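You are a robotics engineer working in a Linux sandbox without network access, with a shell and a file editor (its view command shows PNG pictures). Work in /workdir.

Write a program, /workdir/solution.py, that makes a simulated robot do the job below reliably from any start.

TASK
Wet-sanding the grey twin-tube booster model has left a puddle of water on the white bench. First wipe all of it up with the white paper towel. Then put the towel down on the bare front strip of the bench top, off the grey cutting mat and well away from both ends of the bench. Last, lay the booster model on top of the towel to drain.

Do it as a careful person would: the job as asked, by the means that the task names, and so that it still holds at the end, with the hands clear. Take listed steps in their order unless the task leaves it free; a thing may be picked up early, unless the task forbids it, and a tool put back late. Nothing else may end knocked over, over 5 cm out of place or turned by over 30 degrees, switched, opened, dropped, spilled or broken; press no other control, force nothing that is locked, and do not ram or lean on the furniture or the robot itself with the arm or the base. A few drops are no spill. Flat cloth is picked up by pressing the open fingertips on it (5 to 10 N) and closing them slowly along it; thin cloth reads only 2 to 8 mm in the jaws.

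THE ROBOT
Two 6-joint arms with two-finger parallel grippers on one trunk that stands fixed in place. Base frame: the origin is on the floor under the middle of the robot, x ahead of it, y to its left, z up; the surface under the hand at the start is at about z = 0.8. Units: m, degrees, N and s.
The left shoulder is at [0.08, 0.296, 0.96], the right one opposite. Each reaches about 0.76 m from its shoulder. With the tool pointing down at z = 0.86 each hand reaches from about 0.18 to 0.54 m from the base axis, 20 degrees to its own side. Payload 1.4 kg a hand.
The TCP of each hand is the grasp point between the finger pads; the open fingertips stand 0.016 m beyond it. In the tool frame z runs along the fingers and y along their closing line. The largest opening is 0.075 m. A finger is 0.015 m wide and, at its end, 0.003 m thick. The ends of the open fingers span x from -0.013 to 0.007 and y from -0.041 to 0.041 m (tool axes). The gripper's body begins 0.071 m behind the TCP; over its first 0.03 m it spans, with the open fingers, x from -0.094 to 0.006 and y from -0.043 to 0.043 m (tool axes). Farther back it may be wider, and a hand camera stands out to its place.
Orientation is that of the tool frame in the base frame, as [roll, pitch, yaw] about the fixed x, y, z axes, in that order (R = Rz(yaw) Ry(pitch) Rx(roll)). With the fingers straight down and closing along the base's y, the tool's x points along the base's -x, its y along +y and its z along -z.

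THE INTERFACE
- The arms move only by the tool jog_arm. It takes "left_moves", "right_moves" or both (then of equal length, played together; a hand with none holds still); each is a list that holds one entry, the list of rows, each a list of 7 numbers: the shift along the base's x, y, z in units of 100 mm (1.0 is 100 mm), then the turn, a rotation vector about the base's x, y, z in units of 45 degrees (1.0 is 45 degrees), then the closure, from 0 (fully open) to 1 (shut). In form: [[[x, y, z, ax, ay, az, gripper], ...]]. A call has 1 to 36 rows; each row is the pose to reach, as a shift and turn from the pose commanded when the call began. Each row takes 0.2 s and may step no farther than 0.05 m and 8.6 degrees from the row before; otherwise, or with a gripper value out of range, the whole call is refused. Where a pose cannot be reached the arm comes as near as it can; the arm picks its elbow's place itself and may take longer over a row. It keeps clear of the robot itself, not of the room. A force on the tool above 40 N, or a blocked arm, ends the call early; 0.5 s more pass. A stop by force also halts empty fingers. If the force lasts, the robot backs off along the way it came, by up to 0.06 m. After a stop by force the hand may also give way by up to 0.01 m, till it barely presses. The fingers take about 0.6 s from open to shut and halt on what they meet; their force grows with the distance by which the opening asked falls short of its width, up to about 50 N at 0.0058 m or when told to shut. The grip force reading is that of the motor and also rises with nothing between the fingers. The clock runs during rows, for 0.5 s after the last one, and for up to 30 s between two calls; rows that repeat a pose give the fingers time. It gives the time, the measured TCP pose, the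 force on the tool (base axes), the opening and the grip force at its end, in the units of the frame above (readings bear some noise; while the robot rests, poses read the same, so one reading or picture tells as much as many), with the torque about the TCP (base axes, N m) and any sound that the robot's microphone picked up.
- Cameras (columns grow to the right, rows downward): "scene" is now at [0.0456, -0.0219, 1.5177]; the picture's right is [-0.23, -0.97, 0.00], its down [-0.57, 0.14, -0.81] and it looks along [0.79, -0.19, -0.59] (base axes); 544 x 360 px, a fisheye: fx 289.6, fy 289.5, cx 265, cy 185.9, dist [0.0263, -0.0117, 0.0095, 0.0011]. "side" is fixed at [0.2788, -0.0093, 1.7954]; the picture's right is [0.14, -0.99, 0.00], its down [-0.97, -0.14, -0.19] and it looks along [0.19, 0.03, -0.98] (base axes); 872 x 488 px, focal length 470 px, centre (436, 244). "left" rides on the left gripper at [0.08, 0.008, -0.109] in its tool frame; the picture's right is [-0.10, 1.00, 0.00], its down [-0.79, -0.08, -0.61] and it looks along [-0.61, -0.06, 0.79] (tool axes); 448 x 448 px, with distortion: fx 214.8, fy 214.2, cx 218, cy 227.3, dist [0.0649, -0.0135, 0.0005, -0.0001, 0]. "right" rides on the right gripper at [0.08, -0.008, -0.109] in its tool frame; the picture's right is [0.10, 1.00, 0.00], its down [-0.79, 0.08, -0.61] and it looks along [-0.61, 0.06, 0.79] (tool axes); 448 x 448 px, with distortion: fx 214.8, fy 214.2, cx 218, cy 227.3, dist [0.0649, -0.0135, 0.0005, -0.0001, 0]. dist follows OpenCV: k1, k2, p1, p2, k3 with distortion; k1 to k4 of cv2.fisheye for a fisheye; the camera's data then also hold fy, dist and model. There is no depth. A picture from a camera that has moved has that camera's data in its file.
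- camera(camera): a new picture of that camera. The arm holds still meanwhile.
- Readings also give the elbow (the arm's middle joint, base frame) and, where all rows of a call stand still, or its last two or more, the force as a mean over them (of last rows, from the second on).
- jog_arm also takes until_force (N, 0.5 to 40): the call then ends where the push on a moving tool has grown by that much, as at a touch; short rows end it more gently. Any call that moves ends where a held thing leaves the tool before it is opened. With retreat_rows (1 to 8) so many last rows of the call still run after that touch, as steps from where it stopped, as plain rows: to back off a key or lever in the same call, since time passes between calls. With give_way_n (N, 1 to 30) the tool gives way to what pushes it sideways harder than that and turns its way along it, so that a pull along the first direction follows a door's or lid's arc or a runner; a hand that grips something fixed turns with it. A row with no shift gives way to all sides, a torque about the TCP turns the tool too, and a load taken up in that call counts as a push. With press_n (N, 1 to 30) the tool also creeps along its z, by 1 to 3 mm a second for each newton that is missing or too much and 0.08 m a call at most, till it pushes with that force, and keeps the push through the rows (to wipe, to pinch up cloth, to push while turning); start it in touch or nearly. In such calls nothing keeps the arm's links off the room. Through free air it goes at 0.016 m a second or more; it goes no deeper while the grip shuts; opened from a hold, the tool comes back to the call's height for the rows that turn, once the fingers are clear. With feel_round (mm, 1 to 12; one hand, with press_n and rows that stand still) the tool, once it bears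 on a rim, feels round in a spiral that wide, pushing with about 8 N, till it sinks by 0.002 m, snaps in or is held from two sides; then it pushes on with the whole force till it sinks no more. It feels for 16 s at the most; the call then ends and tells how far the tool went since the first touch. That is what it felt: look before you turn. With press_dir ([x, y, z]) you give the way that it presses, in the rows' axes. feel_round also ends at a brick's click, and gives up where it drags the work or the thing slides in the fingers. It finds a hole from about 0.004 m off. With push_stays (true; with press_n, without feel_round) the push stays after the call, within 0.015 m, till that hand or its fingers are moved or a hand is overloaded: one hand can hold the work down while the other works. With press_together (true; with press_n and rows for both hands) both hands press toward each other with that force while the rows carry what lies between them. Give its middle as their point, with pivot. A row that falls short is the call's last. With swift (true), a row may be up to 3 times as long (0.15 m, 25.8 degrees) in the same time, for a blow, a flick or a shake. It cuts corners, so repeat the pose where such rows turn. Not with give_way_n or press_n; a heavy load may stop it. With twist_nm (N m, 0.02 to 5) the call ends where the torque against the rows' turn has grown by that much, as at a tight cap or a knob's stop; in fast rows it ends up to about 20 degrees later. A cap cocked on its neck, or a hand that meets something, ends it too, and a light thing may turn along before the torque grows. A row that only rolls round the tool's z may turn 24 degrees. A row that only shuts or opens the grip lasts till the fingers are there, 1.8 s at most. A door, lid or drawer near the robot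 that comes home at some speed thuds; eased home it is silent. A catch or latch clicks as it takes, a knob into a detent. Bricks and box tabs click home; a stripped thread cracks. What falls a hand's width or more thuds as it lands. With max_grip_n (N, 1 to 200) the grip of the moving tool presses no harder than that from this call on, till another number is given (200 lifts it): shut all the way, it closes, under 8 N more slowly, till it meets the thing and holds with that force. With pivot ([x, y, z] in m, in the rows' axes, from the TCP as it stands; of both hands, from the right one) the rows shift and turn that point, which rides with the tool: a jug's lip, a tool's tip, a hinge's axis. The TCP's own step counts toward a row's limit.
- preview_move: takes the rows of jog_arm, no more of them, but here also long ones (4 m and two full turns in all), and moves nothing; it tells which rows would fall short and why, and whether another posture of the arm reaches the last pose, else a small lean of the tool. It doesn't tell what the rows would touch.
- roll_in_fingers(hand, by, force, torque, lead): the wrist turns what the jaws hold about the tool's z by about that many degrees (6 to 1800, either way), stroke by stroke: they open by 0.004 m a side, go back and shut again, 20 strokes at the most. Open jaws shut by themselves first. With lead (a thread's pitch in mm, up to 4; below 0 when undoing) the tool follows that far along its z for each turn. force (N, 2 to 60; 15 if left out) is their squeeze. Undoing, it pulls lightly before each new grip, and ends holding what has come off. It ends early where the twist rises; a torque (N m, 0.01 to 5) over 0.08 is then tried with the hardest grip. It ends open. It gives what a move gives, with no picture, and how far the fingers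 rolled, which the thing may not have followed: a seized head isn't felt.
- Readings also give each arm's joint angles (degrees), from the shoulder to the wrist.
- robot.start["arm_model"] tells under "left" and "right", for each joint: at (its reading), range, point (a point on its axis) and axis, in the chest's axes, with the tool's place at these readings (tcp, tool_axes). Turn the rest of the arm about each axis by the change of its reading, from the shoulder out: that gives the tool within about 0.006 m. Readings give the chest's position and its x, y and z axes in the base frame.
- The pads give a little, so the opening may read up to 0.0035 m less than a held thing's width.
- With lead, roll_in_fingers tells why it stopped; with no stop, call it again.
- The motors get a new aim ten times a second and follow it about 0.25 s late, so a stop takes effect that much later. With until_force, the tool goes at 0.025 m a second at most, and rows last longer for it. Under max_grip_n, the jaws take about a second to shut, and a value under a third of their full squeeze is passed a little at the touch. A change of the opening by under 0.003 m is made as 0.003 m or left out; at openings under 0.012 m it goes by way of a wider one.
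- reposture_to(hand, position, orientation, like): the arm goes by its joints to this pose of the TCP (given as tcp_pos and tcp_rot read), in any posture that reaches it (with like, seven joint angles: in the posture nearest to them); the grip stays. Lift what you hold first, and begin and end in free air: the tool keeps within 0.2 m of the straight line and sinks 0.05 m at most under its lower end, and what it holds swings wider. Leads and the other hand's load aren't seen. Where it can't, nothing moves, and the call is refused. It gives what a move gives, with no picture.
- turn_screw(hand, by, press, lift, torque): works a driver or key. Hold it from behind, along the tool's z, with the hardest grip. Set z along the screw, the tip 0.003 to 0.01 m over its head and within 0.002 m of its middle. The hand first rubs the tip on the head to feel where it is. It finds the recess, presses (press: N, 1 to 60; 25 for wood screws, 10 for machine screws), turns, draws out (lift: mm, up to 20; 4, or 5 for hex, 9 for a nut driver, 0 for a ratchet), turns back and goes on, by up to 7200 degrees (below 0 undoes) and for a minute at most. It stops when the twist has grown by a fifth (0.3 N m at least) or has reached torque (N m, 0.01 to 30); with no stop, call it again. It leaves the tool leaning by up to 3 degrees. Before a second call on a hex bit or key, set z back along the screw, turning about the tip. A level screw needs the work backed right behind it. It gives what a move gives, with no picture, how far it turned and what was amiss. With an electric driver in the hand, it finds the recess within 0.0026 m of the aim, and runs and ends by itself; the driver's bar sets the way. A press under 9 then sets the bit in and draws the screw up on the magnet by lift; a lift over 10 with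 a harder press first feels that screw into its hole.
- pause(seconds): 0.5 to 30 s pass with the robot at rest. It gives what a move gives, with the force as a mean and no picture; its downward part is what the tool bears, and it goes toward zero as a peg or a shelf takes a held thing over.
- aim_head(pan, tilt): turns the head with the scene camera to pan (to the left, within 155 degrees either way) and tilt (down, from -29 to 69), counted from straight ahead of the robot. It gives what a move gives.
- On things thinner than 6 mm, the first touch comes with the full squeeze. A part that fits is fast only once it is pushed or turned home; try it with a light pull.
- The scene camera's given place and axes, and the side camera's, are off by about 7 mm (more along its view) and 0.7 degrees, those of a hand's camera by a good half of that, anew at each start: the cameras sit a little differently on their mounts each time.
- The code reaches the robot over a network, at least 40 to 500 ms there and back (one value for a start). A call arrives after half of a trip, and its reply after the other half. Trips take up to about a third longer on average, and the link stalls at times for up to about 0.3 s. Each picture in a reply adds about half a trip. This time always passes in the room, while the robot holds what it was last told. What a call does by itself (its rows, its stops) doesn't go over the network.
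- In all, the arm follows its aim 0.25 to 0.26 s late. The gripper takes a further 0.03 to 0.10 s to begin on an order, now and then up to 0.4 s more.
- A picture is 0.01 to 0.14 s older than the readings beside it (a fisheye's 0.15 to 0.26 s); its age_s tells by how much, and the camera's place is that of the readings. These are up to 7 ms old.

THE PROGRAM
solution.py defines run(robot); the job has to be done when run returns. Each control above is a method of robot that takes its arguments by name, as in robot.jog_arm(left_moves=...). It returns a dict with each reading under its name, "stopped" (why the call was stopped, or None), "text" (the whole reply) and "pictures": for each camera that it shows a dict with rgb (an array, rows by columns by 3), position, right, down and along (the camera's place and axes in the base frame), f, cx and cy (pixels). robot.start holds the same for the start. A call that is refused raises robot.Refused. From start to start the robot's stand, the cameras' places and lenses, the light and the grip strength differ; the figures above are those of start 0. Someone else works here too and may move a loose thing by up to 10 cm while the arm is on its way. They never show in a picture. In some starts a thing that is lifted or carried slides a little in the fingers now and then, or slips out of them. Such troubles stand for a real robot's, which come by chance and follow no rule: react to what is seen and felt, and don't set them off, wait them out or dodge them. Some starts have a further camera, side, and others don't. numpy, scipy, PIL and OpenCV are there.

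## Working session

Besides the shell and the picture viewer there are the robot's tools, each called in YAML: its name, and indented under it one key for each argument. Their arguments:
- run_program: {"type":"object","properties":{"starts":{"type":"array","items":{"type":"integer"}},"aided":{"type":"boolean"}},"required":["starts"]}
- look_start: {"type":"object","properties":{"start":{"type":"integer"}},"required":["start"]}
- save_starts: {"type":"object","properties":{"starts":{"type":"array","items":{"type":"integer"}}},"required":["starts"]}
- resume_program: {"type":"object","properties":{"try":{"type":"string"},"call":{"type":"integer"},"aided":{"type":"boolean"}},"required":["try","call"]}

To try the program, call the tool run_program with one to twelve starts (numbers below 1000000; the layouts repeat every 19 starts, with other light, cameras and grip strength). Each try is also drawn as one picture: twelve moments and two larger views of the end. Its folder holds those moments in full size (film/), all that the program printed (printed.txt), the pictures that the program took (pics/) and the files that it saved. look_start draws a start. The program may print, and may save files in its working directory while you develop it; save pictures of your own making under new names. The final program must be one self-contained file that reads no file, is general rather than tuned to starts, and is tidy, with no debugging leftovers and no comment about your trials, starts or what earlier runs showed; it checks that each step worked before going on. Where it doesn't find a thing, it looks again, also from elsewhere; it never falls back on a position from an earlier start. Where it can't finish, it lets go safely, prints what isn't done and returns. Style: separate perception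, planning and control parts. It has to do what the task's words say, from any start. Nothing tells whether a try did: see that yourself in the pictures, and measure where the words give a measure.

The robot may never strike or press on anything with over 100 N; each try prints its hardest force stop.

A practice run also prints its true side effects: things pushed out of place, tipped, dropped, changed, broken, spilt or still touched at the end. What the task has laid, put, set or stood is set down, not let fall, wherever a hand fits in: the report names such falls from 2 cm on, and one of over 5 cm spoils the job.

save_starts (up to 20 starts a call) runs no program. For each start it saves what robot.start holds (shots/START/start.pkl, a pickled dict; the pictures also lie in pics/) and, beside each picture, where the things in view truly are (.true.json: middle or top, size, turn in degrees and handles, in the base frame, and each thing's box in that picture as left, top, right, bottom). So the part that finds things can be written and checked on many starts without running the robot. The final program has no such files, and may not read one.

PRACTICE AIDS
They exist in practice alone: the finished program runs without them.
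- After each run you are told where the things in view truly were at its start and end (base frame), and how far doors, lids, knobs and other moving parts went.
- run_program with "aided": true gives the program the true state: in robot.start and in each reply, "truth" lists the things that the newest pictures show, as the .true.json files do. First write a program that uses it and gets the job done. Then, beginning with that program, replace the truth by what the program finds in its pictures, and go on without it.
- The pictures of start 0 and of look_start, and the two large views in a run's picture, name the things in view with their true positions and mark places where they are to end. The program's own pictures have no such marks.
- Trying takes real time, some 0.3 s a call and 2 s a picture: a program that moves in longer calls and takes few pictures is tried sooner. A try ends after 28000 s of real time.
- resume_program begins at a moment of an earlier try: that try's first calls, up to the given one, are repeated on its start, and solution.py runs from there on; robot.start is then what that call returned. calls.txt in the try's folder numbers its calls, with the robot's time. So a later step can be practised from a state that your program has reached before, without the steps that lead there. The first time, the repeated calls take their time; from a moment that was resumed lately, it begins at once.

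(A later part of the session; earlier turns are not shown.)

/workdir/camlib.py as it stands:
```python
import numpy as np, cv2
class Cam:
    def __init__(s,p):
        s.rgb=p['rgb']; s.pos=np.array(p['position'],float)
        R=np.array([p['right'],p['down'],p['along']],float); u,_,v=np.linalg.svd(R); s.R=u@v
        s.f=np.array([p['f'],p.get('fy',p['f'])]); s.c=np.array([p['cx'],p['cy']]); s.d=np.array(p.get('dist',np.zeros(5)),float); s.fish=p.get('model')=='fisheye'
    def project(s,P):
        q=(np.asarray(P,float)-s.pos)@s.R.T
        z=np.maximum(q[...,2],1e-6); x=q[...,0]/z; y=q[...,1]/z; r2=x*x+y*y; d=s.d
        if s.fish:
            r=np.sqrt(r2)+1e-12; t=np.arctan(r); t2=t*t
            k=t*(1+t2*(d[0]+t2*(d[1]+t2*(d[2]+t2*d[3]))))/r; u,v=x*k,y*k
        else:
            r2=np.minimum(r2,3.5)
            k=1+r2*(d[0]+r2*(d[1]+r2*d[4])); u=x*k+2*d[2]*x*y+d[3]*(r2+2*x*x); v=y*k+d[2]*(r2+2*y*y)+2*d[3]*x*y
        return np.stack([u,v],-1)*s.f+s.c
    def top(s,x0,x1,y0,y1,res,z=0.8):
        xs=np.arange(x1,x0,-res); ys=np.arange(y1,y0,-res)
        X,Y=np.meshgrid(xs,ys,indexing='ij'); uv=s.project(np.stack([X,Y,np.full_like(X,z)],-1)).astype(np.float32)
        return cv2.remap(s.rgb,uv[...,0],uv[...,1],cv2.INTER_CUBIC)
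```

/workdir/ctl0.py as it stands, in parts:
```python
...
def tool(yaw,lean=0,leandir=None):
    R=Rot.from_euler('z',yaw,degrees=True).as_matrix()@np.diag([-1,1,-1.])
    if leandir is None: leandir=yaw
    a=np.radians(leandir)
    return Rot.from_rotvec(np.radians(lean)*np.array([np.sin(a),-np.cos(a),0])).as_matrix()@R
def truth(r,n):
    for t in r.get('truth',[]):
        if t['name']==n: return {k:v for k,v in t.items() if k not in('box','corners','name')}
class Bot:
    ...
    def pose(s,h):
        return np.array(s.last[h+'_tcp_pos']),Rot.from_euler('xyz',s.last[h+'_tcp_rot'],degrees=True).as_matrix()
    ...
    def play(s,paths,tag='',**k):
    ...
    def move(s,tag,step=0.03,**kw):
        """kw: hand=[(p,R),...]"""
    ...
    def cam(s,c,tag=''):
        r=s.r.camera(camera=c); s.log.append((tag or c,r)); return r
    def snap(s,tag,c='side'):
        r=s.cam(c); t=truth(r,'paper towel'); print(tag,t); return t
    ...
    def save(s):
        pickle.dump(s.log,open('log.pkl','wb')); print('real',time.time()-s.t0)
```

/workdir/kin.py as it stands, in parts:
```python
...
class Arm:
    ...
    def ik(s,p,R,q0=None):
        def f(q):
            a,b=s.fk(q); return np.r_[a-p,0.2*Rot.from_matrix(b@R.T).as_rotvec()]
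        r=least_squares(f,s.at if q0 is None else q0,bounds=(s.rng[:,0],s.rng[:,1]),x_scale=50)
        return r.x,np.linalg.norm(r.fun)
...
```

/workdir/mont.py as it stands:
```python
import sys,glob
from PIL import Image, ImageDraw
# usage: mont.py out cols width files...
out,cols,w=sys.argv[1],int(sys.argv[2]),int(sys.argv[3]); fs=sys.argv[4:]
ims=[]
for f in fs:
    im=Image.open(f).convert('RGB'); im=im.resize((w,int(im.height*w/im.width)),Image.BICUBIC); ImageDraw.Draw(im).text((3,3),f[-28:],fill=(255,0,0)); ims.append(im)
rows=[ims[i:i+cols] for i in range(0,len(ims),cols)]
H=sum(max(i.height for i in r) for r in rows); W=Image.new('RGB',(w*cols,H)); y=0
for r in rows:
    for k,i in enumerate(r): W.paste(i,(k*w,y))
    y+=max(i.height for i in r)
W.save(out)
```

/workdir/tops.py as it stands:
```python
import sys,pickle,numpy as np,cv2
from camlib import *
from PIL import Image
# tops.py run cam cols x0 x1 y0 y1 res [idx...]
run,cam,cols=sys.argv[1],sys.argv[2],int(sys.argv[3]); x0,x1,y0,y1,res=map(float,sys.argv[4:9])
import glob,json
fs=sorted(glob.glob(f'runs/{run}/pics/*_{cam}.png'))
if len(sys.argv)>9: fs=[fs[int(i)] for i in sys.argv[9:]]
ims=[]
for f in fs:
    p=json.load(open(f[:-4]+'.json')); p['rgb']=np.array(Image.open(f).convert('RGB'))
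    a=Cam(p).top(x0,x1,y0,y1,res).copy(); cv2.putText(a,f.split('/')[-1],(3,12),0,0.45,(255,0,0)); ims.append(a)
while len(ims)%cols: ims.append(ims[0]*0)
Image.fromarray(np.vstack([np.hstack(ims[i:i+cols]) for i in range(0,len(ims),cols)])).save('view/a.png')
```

View /workdir/view/a.png

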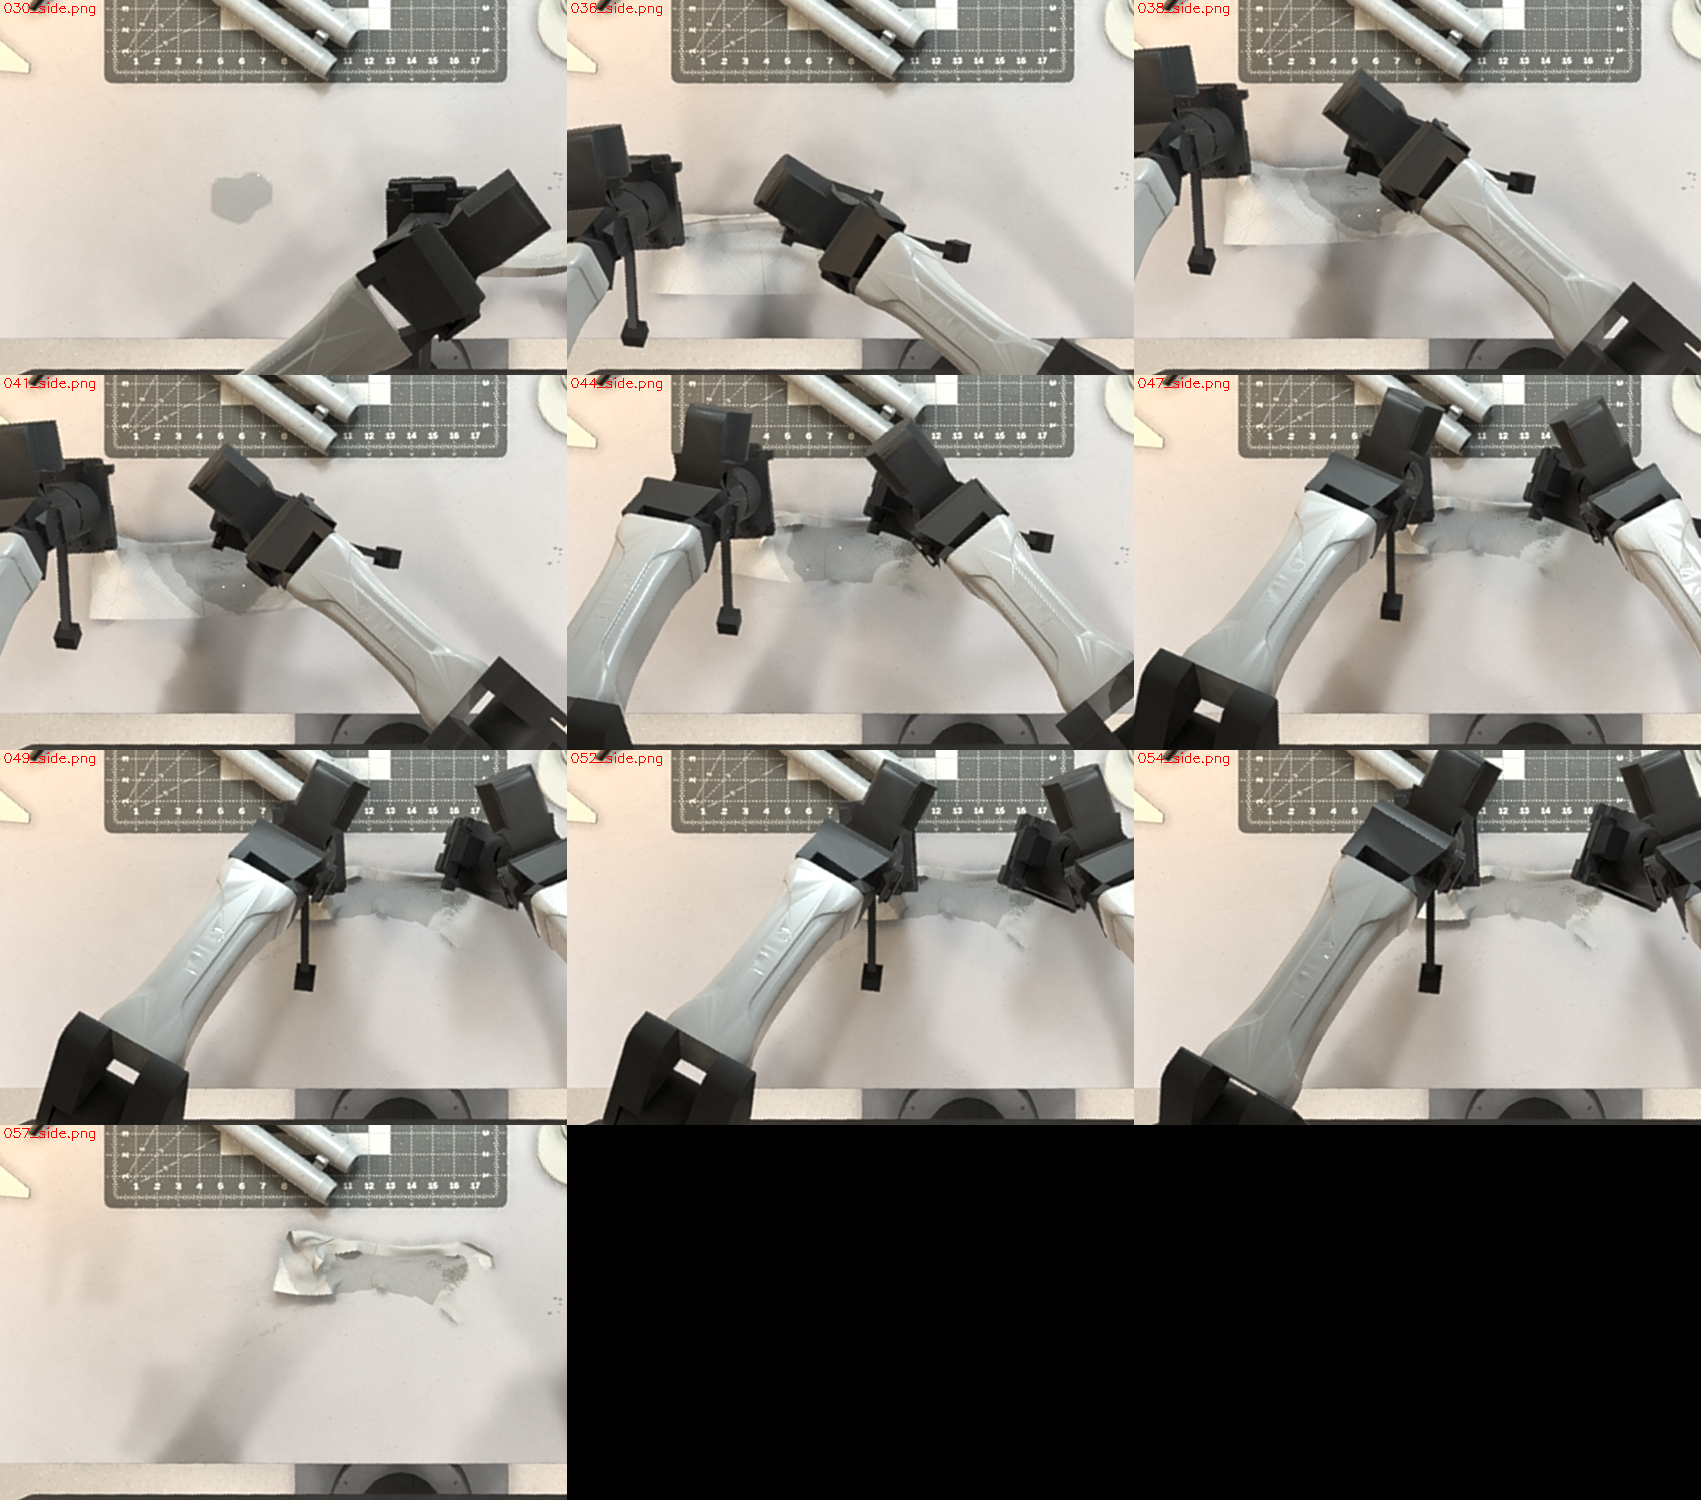

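```bash
cd /workdir && for r in 003_start2 004_start2 005_start9 006_start9; do echo == $r; sed -n '/^def run/,$p' runs/$r/solution.py | cut -c1-220; done; python3 tops.py 005_start9 side 3 0.15 0.8 -0.25 0.6 0.0016
```

```text
== 003_start2
def run(robot):
    b=Bot(robot)
    b.go('left',[0.25,0.45,1.0],tool(0))
    r=robot.aim_head(pan=0,tilt=52); b.rec(r,'head')
    t=truth(robot.start,'paper towel'); c=np.array(t['own_corners'])
    near=(c[0]+c[3])/2; far=(c[1]+c[2])/2; u=(far-near)/np.linalg.norm(far-near)
    p=near+u*0.04; R=tool(3,15)
    def snap(tag):
        r=b.cam('side'); print(tag,truth(r,'paper towel'))
    b.go('right',p+[0,0,0.10],R,grip=0.3);b.cam('right')
    b.go('right',p+[0,0,0.035],R)
    b.go('right',p+[0,0,0.0],R,step=0.005,until_force=5); print(b.last['text'])
    b.jog('right',[[0,0,0,0,0,0,0.3]]*5,'press',press_n=7,press_dir=[0,0,-1]); print(b.last['text'][-400:])
    b.cam('right')
    b.jog('right',[[0,0,0,0,0,0,g] for g in np.linspace(0.3,1,12)]+[[0,0,0,0,0,0,1]]*2,'pinch',press_n=7,press_dir=[0,0,-1]); b.grip['right']=1
    b.cam('right');snap('pinched')
    p1=b.pose('right')[0]
    b.go('right',p1+[0,0,0.04],R,step=0.01); b.cam('right');snap('lift')
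    b.go('right',p1+[-0.1,0,0.12],R,step=0.02); snap('lift2');b.cam('scene')
    b.go('right',[0.33,p1[1],1.1],R,step=0.02); snap('lift3');b.cam('scene')
    b.save()
== 004_start2
def run(robot):
    b=Bot(robot); b.grip['right']=1
    b.rec(robot.pause(seconds=0.5),'p')
    def snap(tag):
        r=b.cam('side'); print(tag,truth(r,'paper towel'), [t['name'] for t in r['truth'] if 'spill' in t['name'] or 'pud' in t['name']])
    R=tool(70,25)
    b.go('right',[0.35,0.2,1.05],R,step=0.03); snap('over')
    b.go('right',[0.35,0.2,0.95],R,step=0.02); snap('touch')
    b.go('right',[0.35,0.14,0.87],R,step=0.02); snap('touch')
    b.go('right',[0.35,-0.15,0.85],tool(80,10),step=0.03); snap('dragged'); b.cam('scene')
    b.save()
== 005_start9
def run(robot):
    b=Bot(robot); h='left'
    b.go('right',[0.25,-0.45,1.0],tool(0))
    r=robot.aim_head(pan=0,tilt=52); b.rec(r,'head')
    t=truth(robot.start,'paper towel'); c=np.array(t['own_corners'])
    near=(c[0]+c[3])/2; far=(c[1]+c[2])/2; u=(far-near)/np.linalg.norm(far-near)
    p=near+u*0.022
    # lean about the closing line only
    R=tool(-25,30)
    def snap(tag):
        r=b.cam('side'); print(tag,truth(r,'paper towel'))
    b.go(h,p+[0,0,0.10],R,grip=0.5)
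    b.go(h,p+[0,0,0.03],R);b.go(h,p+[0,0,0.025],R);b.cam(h)
    b.jog(h,[[0,0,0,0,0,0,0.5]]*8,'press',press_n=7,press_dir=[0,0,-1])
    b.jog(h,[[0,0,0,0,0,0,g] for g in np.linspace(0.5,1,10)]+[[0,0,0,0,0,0,1]]*1,'pinch',press_n=7,press_dir=[0,0,-1]); b.grip[h]=1
    b.cam(h);snap('pinched')
    p1=b.pose(h)[0]
    b.go(h,p1+[0,0,0.04],R,step=0.02)
    b.go(h,[0.30,p1[1],0.835],tool(-10,10),step=0.02); snap('pulled')
    b.jog(h,path_rows(b,h,[([0.28,p1[1]+0.05,0.832],tool(-40,5)),([0.33,0.11,0.83],tool(-80,0))],0.015,1)); snap('turned')
    b.jog(h,[[0,0,0,0,0,0,1]]*5,'press',press_n=4,press_dir=[0,0,-1])
    for y in [0.22,0.33,0.44,0.52]:
        q=b.pose(h)[0]
        b.jog(h,path_rows(b,h,[([0.35,y,q[2]],tool(-80 if y<0.4 else -70,0))],0.004,1),'wipe',press_n=4,press_dir=[0,0,-1]); snap('wipe')
    b.cam('scene')
    robot.pause(seconds=30); snap('30s'); b.cam('scene')
    b.save()
== 006_start9
def run(robot):
    b=Bot(robot); h='left'
    b.go('right',[0.25,-0.45,1.0],tool(0))
    r=robot.aim_head(pan=0,tilt=52); b.rec(r,'head')
    t=truth(robot.start,'paper towel'); c=np.array(t['own_corners'])
    near=(c[0]+c[3])/2; far=(c[1]+c[2])/2; u=(far-near)/np.linalg.norm(far-near)
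    p=near+u*0.012
    R=tool(3,30)
    P=dict(press_n=8,press_dir=[0,0,-1])
    def snap(tag):
        r=b.cam('side'); print(tag,truth(r,'paper towel'), b.last['left_torque'])
    b.go(h,p+[0,0,0.10],R,grip=0)
    b.go(h,p+[0,0,0.03],R);b.go(h,p+[0,0,0.025],R)
    b.jog(h,[[0,0,0,0,0,0,0]]*15,'press',**P);b.cam(h)
    q=b.pose(h)[0]
    b.jog(h,path_rows(b,h,[([0.33,q[1],q[2]],tool(3,15))],0.008,0),'pull',**P); snap('pulled')
    q=b.pose(h)[0]
    b.jog(h,path_rows(b,h,[([0.29,q[1]+0.03,q[2]],tool(-20,10)),([0.29,q[1]+0.09,q[2]],tool(-50,5)),([0.335,0.11,q[2]],tool(-85,0))],0.008,0),'turn',**P); snap('turned');b.cam(h)
    for y in [0.22,0.33,0.44,0.52]:
        q=b.pose(h)[0]
        b.jog(h,path_rows(b,h,[([0.35,y,q[2]],tool(-88 if y<0.4 else -80,0))],0.004,0),'wipe',**P); snap('wipe')
    b.go(h,[0.3,0.5,1.0],tool(0))
    b.cam('scene');snap('end')
    b.save()
```

View /workdir/view/a.png

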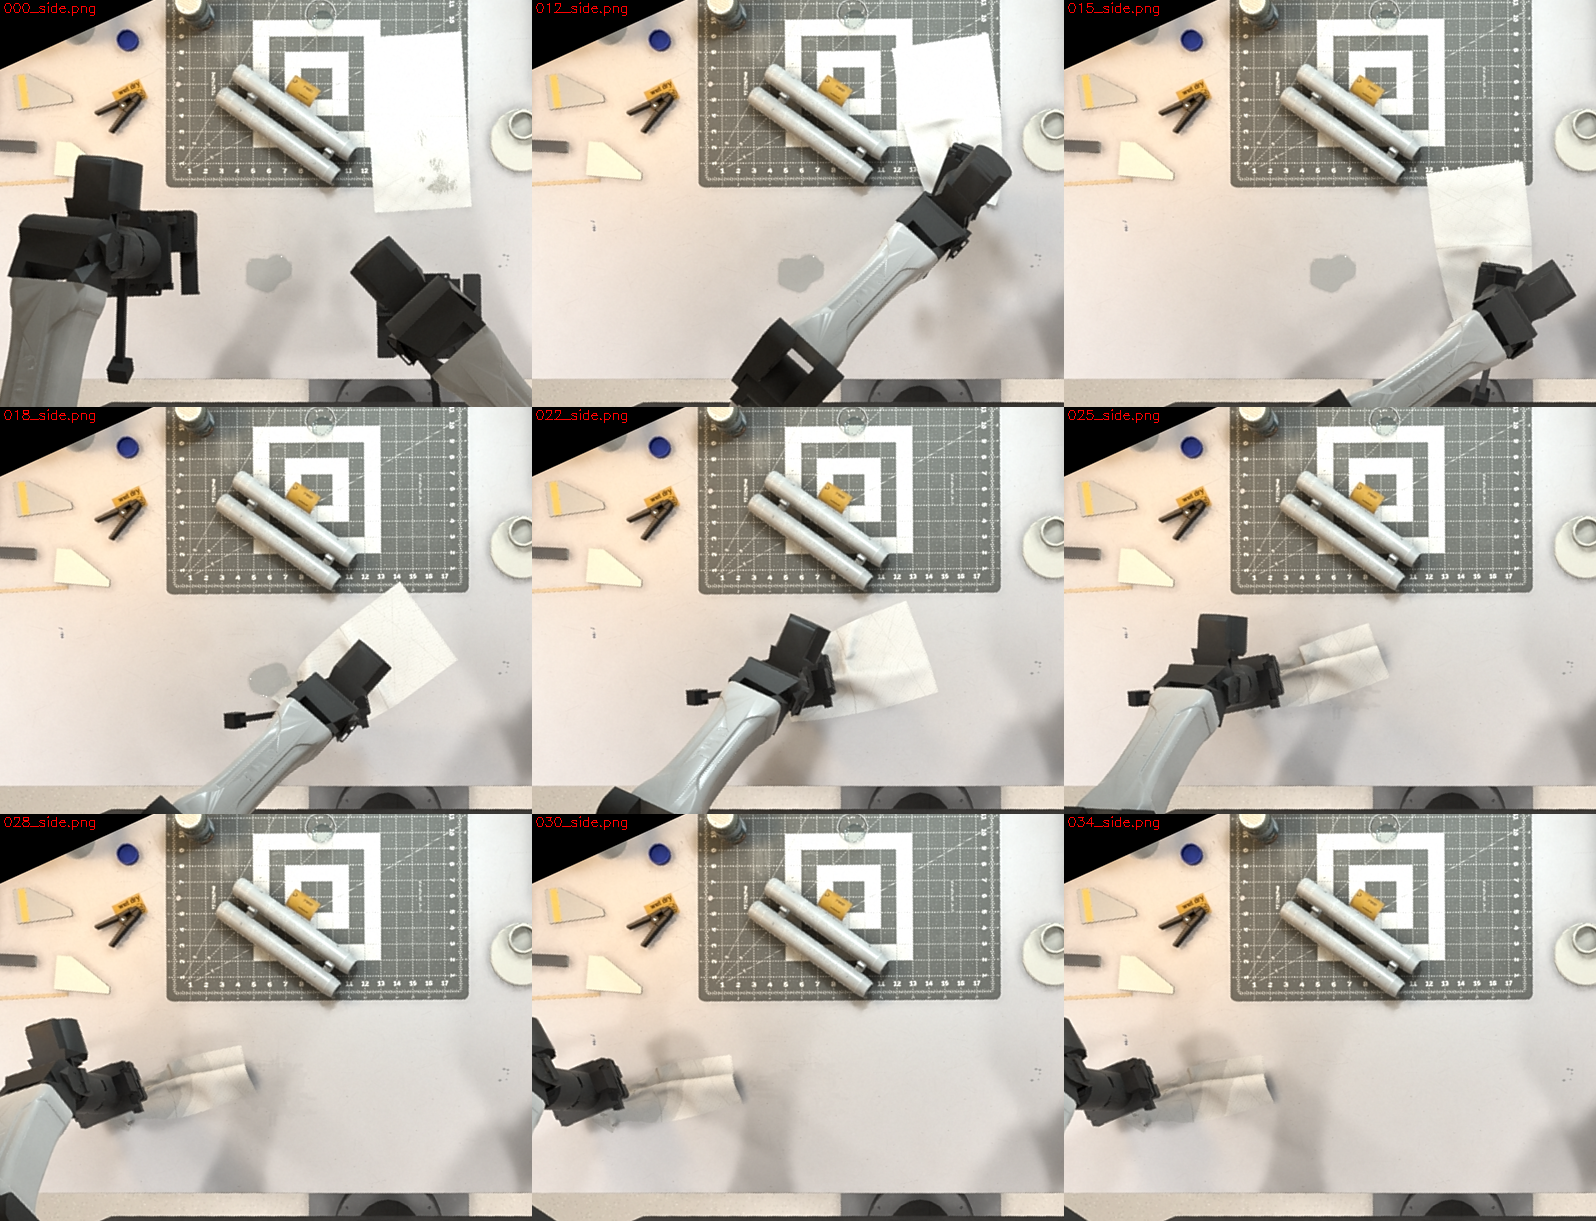

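```bash
cd /workdir && sed -n 30,46p runs/010_start9/calls.txt; cat > t_run.py <<'EOF'
def unit(v): v=np.array(v,float); return v/np.linalg.norm(v)
def run(robot):
    b=Bot(robot); y0=0.05
    b.play({h:[(*b.cmd[h],g) for g in (0.85,0.7,0.6,0.6)] for h in('left','right')},'open'); b.snap('open')
    b.move('up',0.015,**{h:[(b.cmd[h][0]+[-0.01,0,0.08],None)] for h in('left','right')}); b.snap('up')
    b.move('park',0.04,left=[([0.25,0.45,1.0],tool(0))],right=[([0.25,-0.45,1.0],tool(0))]); b.snap('end'); r=b.cam('scene')
    T=truth(r,'paper towel'); B=truth(r,'twin booster model'); print(B)
    n=np.array([0.809,-0.588,0]); c=np.array(B['centre'])-0.022*n; R=tool(-126,20,-36); z=R[:,2]
    b.move('over',0.04,left=[([0.45,0.3,1.0],tool(-80,15,-20)),(c-0.10*z,R)],grip=0.41); b.cam('left')
    b.move('near',0.015,left=[(c-0.045*z,R)]); b.cam('left')
    e=b.pose('left')[0]-b.cmd['left'][0]
    b.move('down',0.005,left=[(c-0.009*z-e,R)]); b.cam('left')
    b.play({'left':[(*b.cmd['left'],1)]*8},'close',max_grip_n=15); r=b.cam('left'); print(truth(r,'twin booster model'))
    b.move('lift',0.01,left=[(b.cmd['left'][0]+[0,0,0.06],R)]); r=b.cam('left'); print(truth(r,'twin booster model')); b.cam('scene')
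    t=np.array(T['centre']); t[2]=0.82; t[0]-=0.022; R2=tool(-90,20,0); z2=R2[:,2]
    b.move('carry',0.02,left=[(t+[0,0,0.06],R2)]); r=b.cam('left'); print(truth(r,'twin booster model'));b.cam('scene')
    b.move('lower',0.004,left=[(t-0.009*z2-[0,0,0.012],R2)]); r=b.cam('left'); print(truth(r,'twin booster model'))
    b.play({'left':[(*b.cmd['left'],g) for g in (0.55,0.45,0.45,0.45)]},'open'); r=b.cam('left'); print(truth(r,'twin booster model'))
    b.move('away',0.01,left=[(b.cmd['left'][0]-0.08*z2,R2)])
    b.move('park',0.04,left=[([0.25,0.45,1.0],tool(0))]); b.snap('end'); r=b.cam('scene')
    b.save()
EOF
cat ctl0.py t_run.py > solution.py
```

```text
30 57.9 s jog_arm
31 58.0 s camera
32 58.0 s camera
33 59.1 s pause
34 60.6 s jog_arm
35 60.6 s camera
36 65.8 s jog_arm
37 65.9 s camera
38 73.5 s jog_arm
39 73.5 s camera
40 78.1 s jog_arm
41 78.2 s camera
42 78.2 s camera
43 80.8 s jog_arm
44 80.9 s camera
45 86.1 s jog_arm
46 86.1 s camera
```

resume_program:
  try: "010_start9"
  call: 39
  aided: true

```text
start 9: the program ran to its end; ended at 115 s after 30 calls; force stops 0; side effects: none; picture: runs/012_start9/film.png
truly, at the start (base frame, m): paper towel middle [0.61, -0.06, 0.802], its own corners [[0.475, -0.146, 0.803], [0.754, -0.129, 0.803], [0.745, 0.026, 0.802], [0.466, 0.009, 0.803]], 100% lying open; bench front top [0.345, 0.05, 0.8], turned -90.0 degrees; twin booster model middle [0.603, 0.146, 0.818], turned -126.0 degrees; unpainted model wing middle [0.55, 0.475, 0.802], turned -95.0 degrees; black clamp handle middle [0.625, 0.405, 0.807], turned to -0.0 degrees (shut 0.0, open 40.0); spring clamp middle [0.637, 0.417, 0.807], turned -52.0 degrees; flat sandpaper middle [0.656, 0.401, 0.8], its own corners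 [[0.629, 0.416, 0.8], [0.651, 0.371, 0.8], [0.682, 0.386, 0.8], [0.66, 0.431, 0.8]], 100% lying open; stirring stick middle [0.515, 0.57, 0.801], turned -87.0 degrees; display base middle [0.58, -0.225, 0.81], turned -90.0 degrees; curled sandpaper middle [0.66, 0.123, 0.804], its own corners [[0.66, 0.152, 0.802], [0.634, 0.112, 0.802], [0.661, 0.094, 0.802], [0.687, 0.135, 0.802]], 100% lying open; cutting mat middle [0.672, 0.101, 0.801], turned -90.0 degrees
truly, at the end (base frame, m): paper towel middle [0.298, 0.102, 0.801], its own corners [[0.322, -0.031, 0.8], [0.364, 0.233, 0.8], [0.217, 0.203, 0.8], [0.233, -0.004, 0.81]], 63% lying open; bench front top [0.345, 0.05, 0.8], turned -90.0 degrees; twin booster model middle [0.297, 0.105, 0.817], turned -89.0 degrees; vice jaw middle [0.282, -0.74, 0.85], slid to 0.0 (shut 0.0, open 0.08); vice screw bar middle [0.195, -0.74, 0.846], turned to 0.0 degrees (shut 0.0, open 200.0); stirring stick middle [0.515, 0.57, 0.801], turned -87.0 degrees; unpainted model wing middle [0.55, 0.475, 0.802], turned -95.0 degrees; booth light switch middle [0.604, -0.464, 0.831], turned to -13.0 degrees (shut -13.0, open 13.0); booth fan switch middle [0.604, -0.436, 0.831], turned to -13.0 degrees (shut -13.0, open 13.0); fine brush middle [0.61, -0.377, 0.804], turned 7.0 degrees; round brush middle [0.601, -0.344, 0.804], turned 4.0 degrees; coarse sanding stick middle [0.575, 0.62, 0.804], turned -93.0 degrees; wide brush middle [0.593, -0.317, 0.804], turned 1.0 degrees; black clamp handle middle [0.625, 0.405, 0.807], turned to -0.0 degrees (shut 0.0, open 40.0); spring clamp middle [0.637, 0.417, 0.807], turned -52.0 degrees; shaker switch middle [0.598, 0.666, 0.832], turned to -13.0 degrees (shut -13.0, open 13.0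)
truly, parts that move: black clamp handle turns from 0 (shut) to 40 (open) degrees: -0 at the start, -0 to -0 on the way, -0 at the end; vice jaw slides from 0 (shut) to 80 (open) mm: 0 at the start, 0 to 0 on the way, 0 at the end; vice screw bar turns from 0 (shut) to 200 (open) degrees: 0 at the start, 0 to 0 on the way, 0 at the end; booth light switch turns from -13 (shut) to 13 (open) degrees: -13 at the start, -13 to -13 on the way, -13 at the end; booth fan switch turns from -13 (shut) to 13 (open) degrees: -13 at the start, -13 to -13 on the way, -13 at the end; shaker switch turns from -13 (shut) to 13 (open) degrees: -13 at the start, -13 to -13 on the way, -13 at the end
364, 0.233, 0.8], [0.217, 0.203, 0.8], [0.234, 0.001, 0.806]], 'lies_open': 0.62}
park l t 86.2 p [0.245, 0.452, 0.9998] err [-5.  2. -0.] [0. 0. 0.] F [-3.7, -3.0, -2.7] op 0.0304 0.0 []
park r t 86.2 p [0.2381, -0.4606, 0.9906] err [-12. -11.  -9.] [ 1.  2. -0.] F [-1.0, 1.6, -1.9] op 0.0297 0.1 []
end {'centre': [0.298, 0.102, 0.802], 'top_z': 0.815, 'own_corners': [[0.322, -0.031, 0.8], [0.364, 0.233, 0.8], [0.217, 0.203, 0.8], [0.234, 0.001, 0.806]], 'lies_open': 0.62}
{'centre': [0.603, 0.146, 0.818], 'size': [0.222, 0.075, 0.033], 'yaw': -126.0, 'tilt': 0, 'foot_top_z': [0.802, 0.835]}
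over l t 90.8 p [0.5519, 0.1862, 0.9145] err [-6.  7.  3.] [ 0. -1.  1.] F [-7.9, 2.5, -0.7] op 0.0444 0.0 []
near l t 92.2 p [0.5693, 0.1737, 0.8659] err [-3.  6.  6.] [-0. -1.  0.] F [-1.0, 1.3, 1.6] op 0.0444 0.0 []
down l t 94.6 p [0.5796, 0.1592, 0.8249] err [-7.  4.  4.] [-0. -1.  0.] F [-3.5, 1.7, 0.1] op 0.0444 0.1 []
close l t 97.9 p [0.5819, 0.1581, 0.8248] err [-4.  3.  4.] [-0. -1.  0.] F [-4.4, 2.7, 0.9] op 0.0297 15.2 []
{'centre': [0.602, 0.147, 0.818], 'size': [0.222, 0.075, 0.033], 'yaw': -125.0, 'tilt': 0, 'foot_top_z': [0.802, 0.835]}
lift l t 99.7 p [0.5752, 0.1606, 0.8654] err [-11.   6. -15.] [1. 1. 0.] F [0.0, -0.2, -3.1] op 0.0297 14.8 []
{'centre': [0.595, 0.149, 0.857], 'size': [0.222, 0.075, 0.033], 'yaw': -125.0, 'tilt': 2, 'foot_top_z': [0.838, 0.875]}
carry l t 103.6 p [0.2709, 0.1019, 0.8776] err [-5. -0. -2.] [ 0.  0. -0.] F [2.0, 0.0, -0.4] op 0.0297 15.1 []
{'centre': [0.297, 0.105, 0.873], 'size': [0.222, 0.075, 0.033], 'yaw': -90.0, 'tilt': 2, 'foot_top_z': [0.853, 0.892]}
lower l t 107.5 p [0.2697, 0.1024, 0.8216] err [-3.  0.  5.] [-0. -1. -0.] F [0.4, -0.3, 2.3] op 0.0297 14.5 []
{'centre': [0.296, 0.106, 0.817], 'size': [0.222, 0.075, 0.033], 'yaw': -89.0, 'tilt': 2, 'foot_top_z': [0.8, 0.835]}
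open l t 109.0 p [0.2724, 0.1021, 0.8223] err [-1.  0.  6.] [-0. -2.  0.] F [0.6, 0.1, 3.7] op 0.0409 0.0 []
{'centre': [0.297, 0.105, 0.817], 'size': [0.222, 0.075, 0.033], 'yaw': -89.0, 'tilt': 0, 'foot_top_z': [0.8, 0.833]}
away l t 111.2 p [0.2402, 0.1066, 0.8872] err [-5.  5. -4.] [1. 0. 0.] F [2.0, 0.3, -1.9] op 0.0413 0.1 []
park l t 114.5 p [0.2433, 0.4533, 0.9995] err [-7.  3. -0.] [ 1.  0. -0.] F [-4.1, -2.0, -4.0] op 0.0413 0.0 []
end {'centre': [0.298, 0.102, 0.801], 'top_z': 0.811, 'own_corners': [[0.322, -0.031, 0.8], [0.364, 0.233, 0.8], [0.217, 0.203, 0.8], [0.233, -0.004, 0.81]], 'lies_open': 0.63}
real 96.39269065856934
```

```bash
cd /workdir && cat runs/012_start9/printed.txt | cut -c1-260; python3 mont.py view/a.png 4 448 $(ls runs/012_start9/pics/*_left.png) $(ls runs/012_start9/pics/*_scene.png) $(ls runs/012_start9/pics/*_side.png | tail -2)
```

```text
open l t 81.4 p [0.2424, 0.1995, 0.8286] err [-3.  1.  0.] [0. 0. 0.] F [2.5, -0.8, -1.2] op 0.0304 0.0 []
open r t 81.4 p [0.2515, 0.0077, 0.8248] err [1. 1. 0.] [ 0. -0. -0.] F [0.2, -0.9, -0.1] op 0.0297 0.0 []
open {'centre': [0.298, 0.102, 0.801], 'top_z': 0.814, 'own_corners': [[0.322, -0.031, 0.8], [0.364, 0.233, 0.8], [0.217, 0.203, 0.8], [0.23, 0.0, 0.807]], 'lies_open': 0.63}
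up l t 83.2 p [0.2279, 0.2017, 0.9061] err [-7.  4. -2.] [0. 1. 0.] F [-0.1, 1.6, -4.2] op 0.0304 0.1 []
up r t 83.2 p [0.2286, -0.0053, 0.8917] err [-11. -12. -13.] [-3.  2.  1.] F [0.4, 0.7, -3.3] op 0.0297 0.1 []
up {'centre': [0.298, 0.102, 0.802], 'top_z': 0.815, 'own_corners': [[0.322, -0.031, 0.8], [0.364, 0.233, 0.8], [0.217, 0.203, 0.8], [0.234, 0.001, 0.806]], 'lies_open': 0.62}
park l t 86.2 p [0.245, 0.452, 0.9998] err [-5.  2. -0.] [0. 0. 0.] F [-3.7, -3.0, -2.7] op 0.0304 0.0 []
park r t 86.2 p [0.2381, -0.4606, 0.9906] err [-12. -11.  -9.] [ 1.  2. -0.] F [-1.0, 1.6, -1.9] op 0.0297 0.1 []
end {'centre': [0.298, 0.102, 0.802], 'top_z': 0.815, 'own_corners': [[0.322, -0.031, 0.8], [0.364, 0.233, 0.8], [0.217, 0.203, 0.8], [0.234, 0.001, 0.806]], 'lies_open': 0.62}
{'centre': [0.603, 0.146, 0.818], 'size': [0.222, 0.075, 0.033], 'yaw': -126.0, 'tilt': 0, 'foot_top_z': [0.802, 0.835]}
over l t 90.8 p [0.5519, 0.1862, 0.9145] err [-6.  7.  3.] [ 0. -1.  1.] F [-7.9, 2.5, -0.7] op 0.0444 0.0 []
near l t 92.2 p [0.5693, 0.1737, 0.8659] err [-3.  6.  6.] [-0. -1.  0.] F [-1.0, 1.3, 1.6] op 0.0444 0.0 []
down l t 94.6 p [0.5796, 0.1592, 0.8249] err [-7.  4.  4.] [-0. -1.  0.] F [-3.5, 1.7, 0.1] op 0.0444 0.1 []
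close l t 97.9 p [0.5819, 0.1581, 0.8248] err [-4.  3.  4.] [-0. -1.  0.] F [-4.4, 2.7, 0.9] op 0.0297 15.2 []
{'centre': [0.602, 0.147, 0.818], 'size': [0.222, 0.075, 0.033], 'yaw': -125.0, 'tilt': 0, 'foot_top_z': [0.802, 0.835]}
lift l t 99.7 p [0.5752, 0.1606, 0.8654] err [-11.   6. -15.] [1. 1. 0.] F [0.0, -0.2, -3.1] op 0.0297 14.8 []
{'centre': [0.595, 0.149, 0.857], 'size': [0.222, 0.075, 0.033], 'yaw': -125.0, 'tilt': 2, 'foot_top_z': [0.838, 0.875]}
carry l t 103.6 p [0.2709, 0.1019, 0.8776] err [-5. -0. -2.] [ 0.  0. -0.] F [2.0, 0.0, -0.4] op 0.0297 15.1 []
{'centre': [0.297, 0.105, 0.873], 'size': [0.222, 0.075, 0.033], 'yaw': -90.0, 'tilt': 2, 'foot_top_z': [0.853, 0.892]}
lower l t 107.5 p [0.2697, 0.1024, 0.8216] err [-3.  0.  5.] [-0. -1. -0.] F [0.4, -0.3, 2.3] op 0.0297 14.5 []
{'centre': [0.296, 0.106, 0.817], 'size': [0.222, 0.075, 0.033], 'yaw': -89.0, 'tilt': 2, 'foot_top_z': [0.8, 0.835]}
open l t 109.0 p [0.2724, 0.1021, 0.8223] err [-1.  0.  6.] [-0. -2.  0.] F [0.6, 0.1, 3.7] op 0.0409 0.0 []
{'centre': [0.297, 0.105, 0.817], 'size': [0.222, 0.075, 0.033], 'yaw': -89.0, 'tilt': 0, 'foot_top_z': [0.8, 0.833]}
away l t 111.2 p [0.2402, 0.1066, 0.8872] err [-5.  5. -4.] [1. 0. 0.] F [2.0, 0.3, -1.9] op 0.0413 0.1 []
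park l t 114.5 p [0.2433, 0.4533, 0.9995] err [-7.  3. -0.] [ 1.  0. -0.] F [-4.1, -2.0, -4.0] op 0.0413 0.0 []
end {'centre': [0.298, 0.102, 0.801], 'top_z': 0.811, 'own_corners': [[0.322, -0.031, 0.8], [0.364, 0.233, 0.8], [0.217, 0.203, 0.8], [0.233, -0.004, 0.81]], 'lies_open': 0.63}
real 96.39269065856934
```

View /workdir/view/a.png

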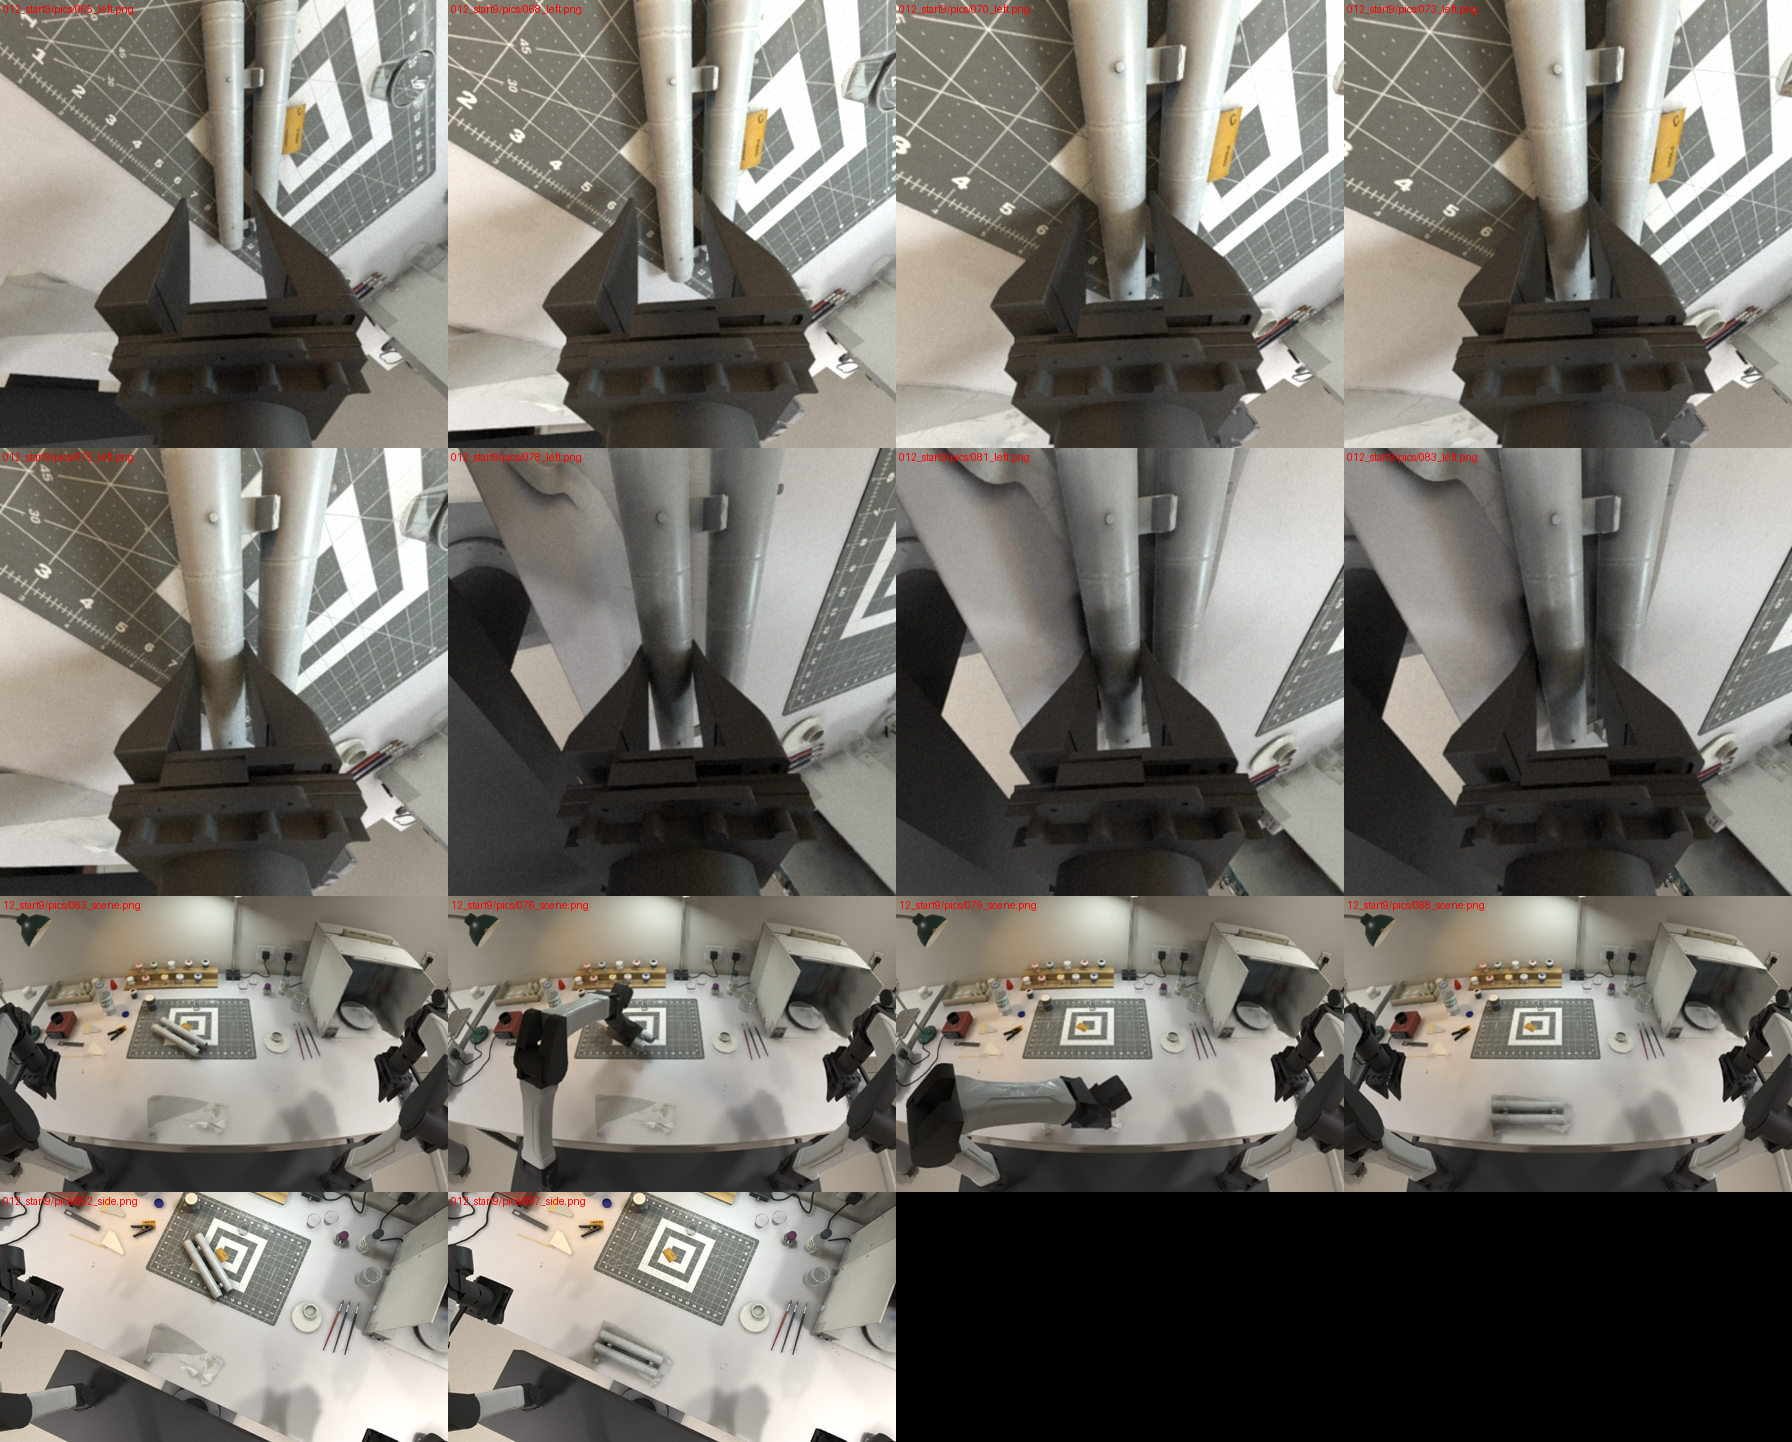

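```bash
cd /workdir && cat > t.py <<'EOF'
from kin import *
np.set_printoptions(precision=0,suppress=True,linewidth=170)
print(Rr.rng.T); print(Rr.pt.round(3)*1000, Rr.ax*100, Rr.at)
def ok(A,p,R):
    q,e=A.ik(np.array(p),R); return e<1e-3 and np.all(q>A.rng[:,0]+3) and np.all(q<A.rng[:,1]-3) and q[2]>20,q
for yaw,lean,ld in[(70,25,70),(70,25,45),(70,32,50),(80,32,50),(90,30,50),(70,38,45)]:
    for x,z in[(0.24,0.975),(0.24,0.82),(0.48,0.82),(0.46,0.90),(0.44,0.975),(0.46,0.95)]:
        ys=[y for y in np.arange(-0.2,0.3,0.02) if ok(Rr,[x,y,z],tool(yaw,lean,ld))[0]]
        print(yaw,lean,ld,'x',x,'z',z,(round(min(ys),2),round(max(ys),2)) if ys else None)
EOF
python3 t.py; python3 mont.py view/a.png 4 448 runs/007_start9/pics/*_right.png runs/009_start9/pics/*_left.png
```

```text
[[-148.  -88.    2.  -88.    2. -118.]
 [ 173.  118.  175.   88.  178.  118.]]
[[  60. -300.  919.]
 [  75. -286.  960.]
 [ 120. -244. 1216.]
 [ 306.  -74. 1231.]
 [ 335.  -47. 1158.]
 [ 306.  -74. 1122.]] [[   0.    0.  100.]
 [ -68.   74.    0.]
 [ -68.   74.    0.]
 [ -68.   74.    0.]
 [ -74.  -68.   -1.]
 [   1.    0. -100.]] [43. 14. 87. 79. 90. 42.]
70 25 70 x 0.24 z 0.975 (np.float64(-0.2), np.float64(0.2))
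70 25 70 x 0.24 z 0.82 (np.float64(-0.2), np.float64(0.24))
70 25 70 x 0.48 z 0.82 (np.float64(-0.2), np.float64(0.1))
70 25 70 x 0.46 z 0.9 (np.float64(-0.2), np.float64(0.08))
70 25 70 x 0.44 z 0.975 (np.float64(-0.2), np.float64(0.06))
70 25 70 x 0.46 z 0.95 (np.float64(-0.2), np.float64(0.04))
70 25 45 x 0.24 z 0.975 (np.float64(-0.2), np.float64(0.18))
70 25 45 x 0.24 z 0.82 (np.float64(-0.2), np.float64(0.24))
70 25 45 x 0.48 z 0.82 (np.float64(-0.2), np.float64(0.1))
70 25 45 x 0.46 z 0.9 (np.float64(-0.2), np.float64(0.1))
70 25 45 x 0.44 z 0.975 (np.float64(-0.2), np.float64(0.06))
70 25 45 x 0.46 z 0.95 (np.float64(-0.2), np.float64(0.06))
70 32 50 x 0.24 z 0.975 (np.float64(-0.2), np.float64(0.22))
70 32 50 x 0.24 z 0.82 (np.float64(-0.2), np.float64(0.26))
70 32 50 x 0.48 z 0.82 (np.float64(-0.2), np.float64(0.14))
70 32 50 x 0.46 z 0.9 (np.float64(-0.2), np.float64(0.14))
70 32 50 x 0.44 z 0.975 (np.float64(-0.2), np.float64(0.12))
70 32 50 x 0.46 z 0.95 (np.float64(-0.2), np.float64(0.12))
80 32 50 x 0.24 z 0.975 (np.float64(-0.2), np.float64(0.22))
80 32 50 x 0.24 z 0.82 (np.float64(-0.2), np.float64(0.26))
80 32 50 x 0.48 z 0.82 (np.float64(-0.2), np.float64(0.16))
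80 32 50 x 0.46 z 0.9 (np.float64(-0.2), np.float64(0.14))
80 32 50 x 0.44 z 0.975 (np.float64(-0.2), np.float64(0.12))
80 32 50 x 0.46 z 0.95 (np.float64(-0.2), np.float64(0.12))
90 30 50 x 0.24 z 0.975 (np.float64(-0.2), np.float64(0.2))
90 30 50 x 0.24 z 0.82 (np.float64(-0.2), np.float64(0.26))
90 30 50 x 0.48 z 0.82 (np.float64(-0.2), np.float64(0.14))
90 30 50 x 0.46 z 0.9 (np.float64(-0.2), np.float64(0.14))
90 30 50 x 0.44 z 0.975 (np.float64(-0.2), np.float64(0.12))
90 30 50 x 0.46 z 0.95 (np.float64(-0.2), np.float64(0.12))
70 38 45 x 0.24 z 0.975 (np.float64(-0.2), np.float64(0.24))
70 38 45 x 0.24 z 0.82 (np.float64(-0.2), np.float64(0.28))
70 38 45 x 0.48 z 0.82 (np.float64(-0.2), np.float64(0.18))
70 38 45 x 0.46 z 0.9 (np.float64(-0.2), np.float64(0.18))
70 38 45 x 0.44 z 0.975 (np.float64(-0.2), np.float64(0.14))
70 38 45 x 0.46 z 0.95 (np.float64(-0.2), np.float64(0.14))
```

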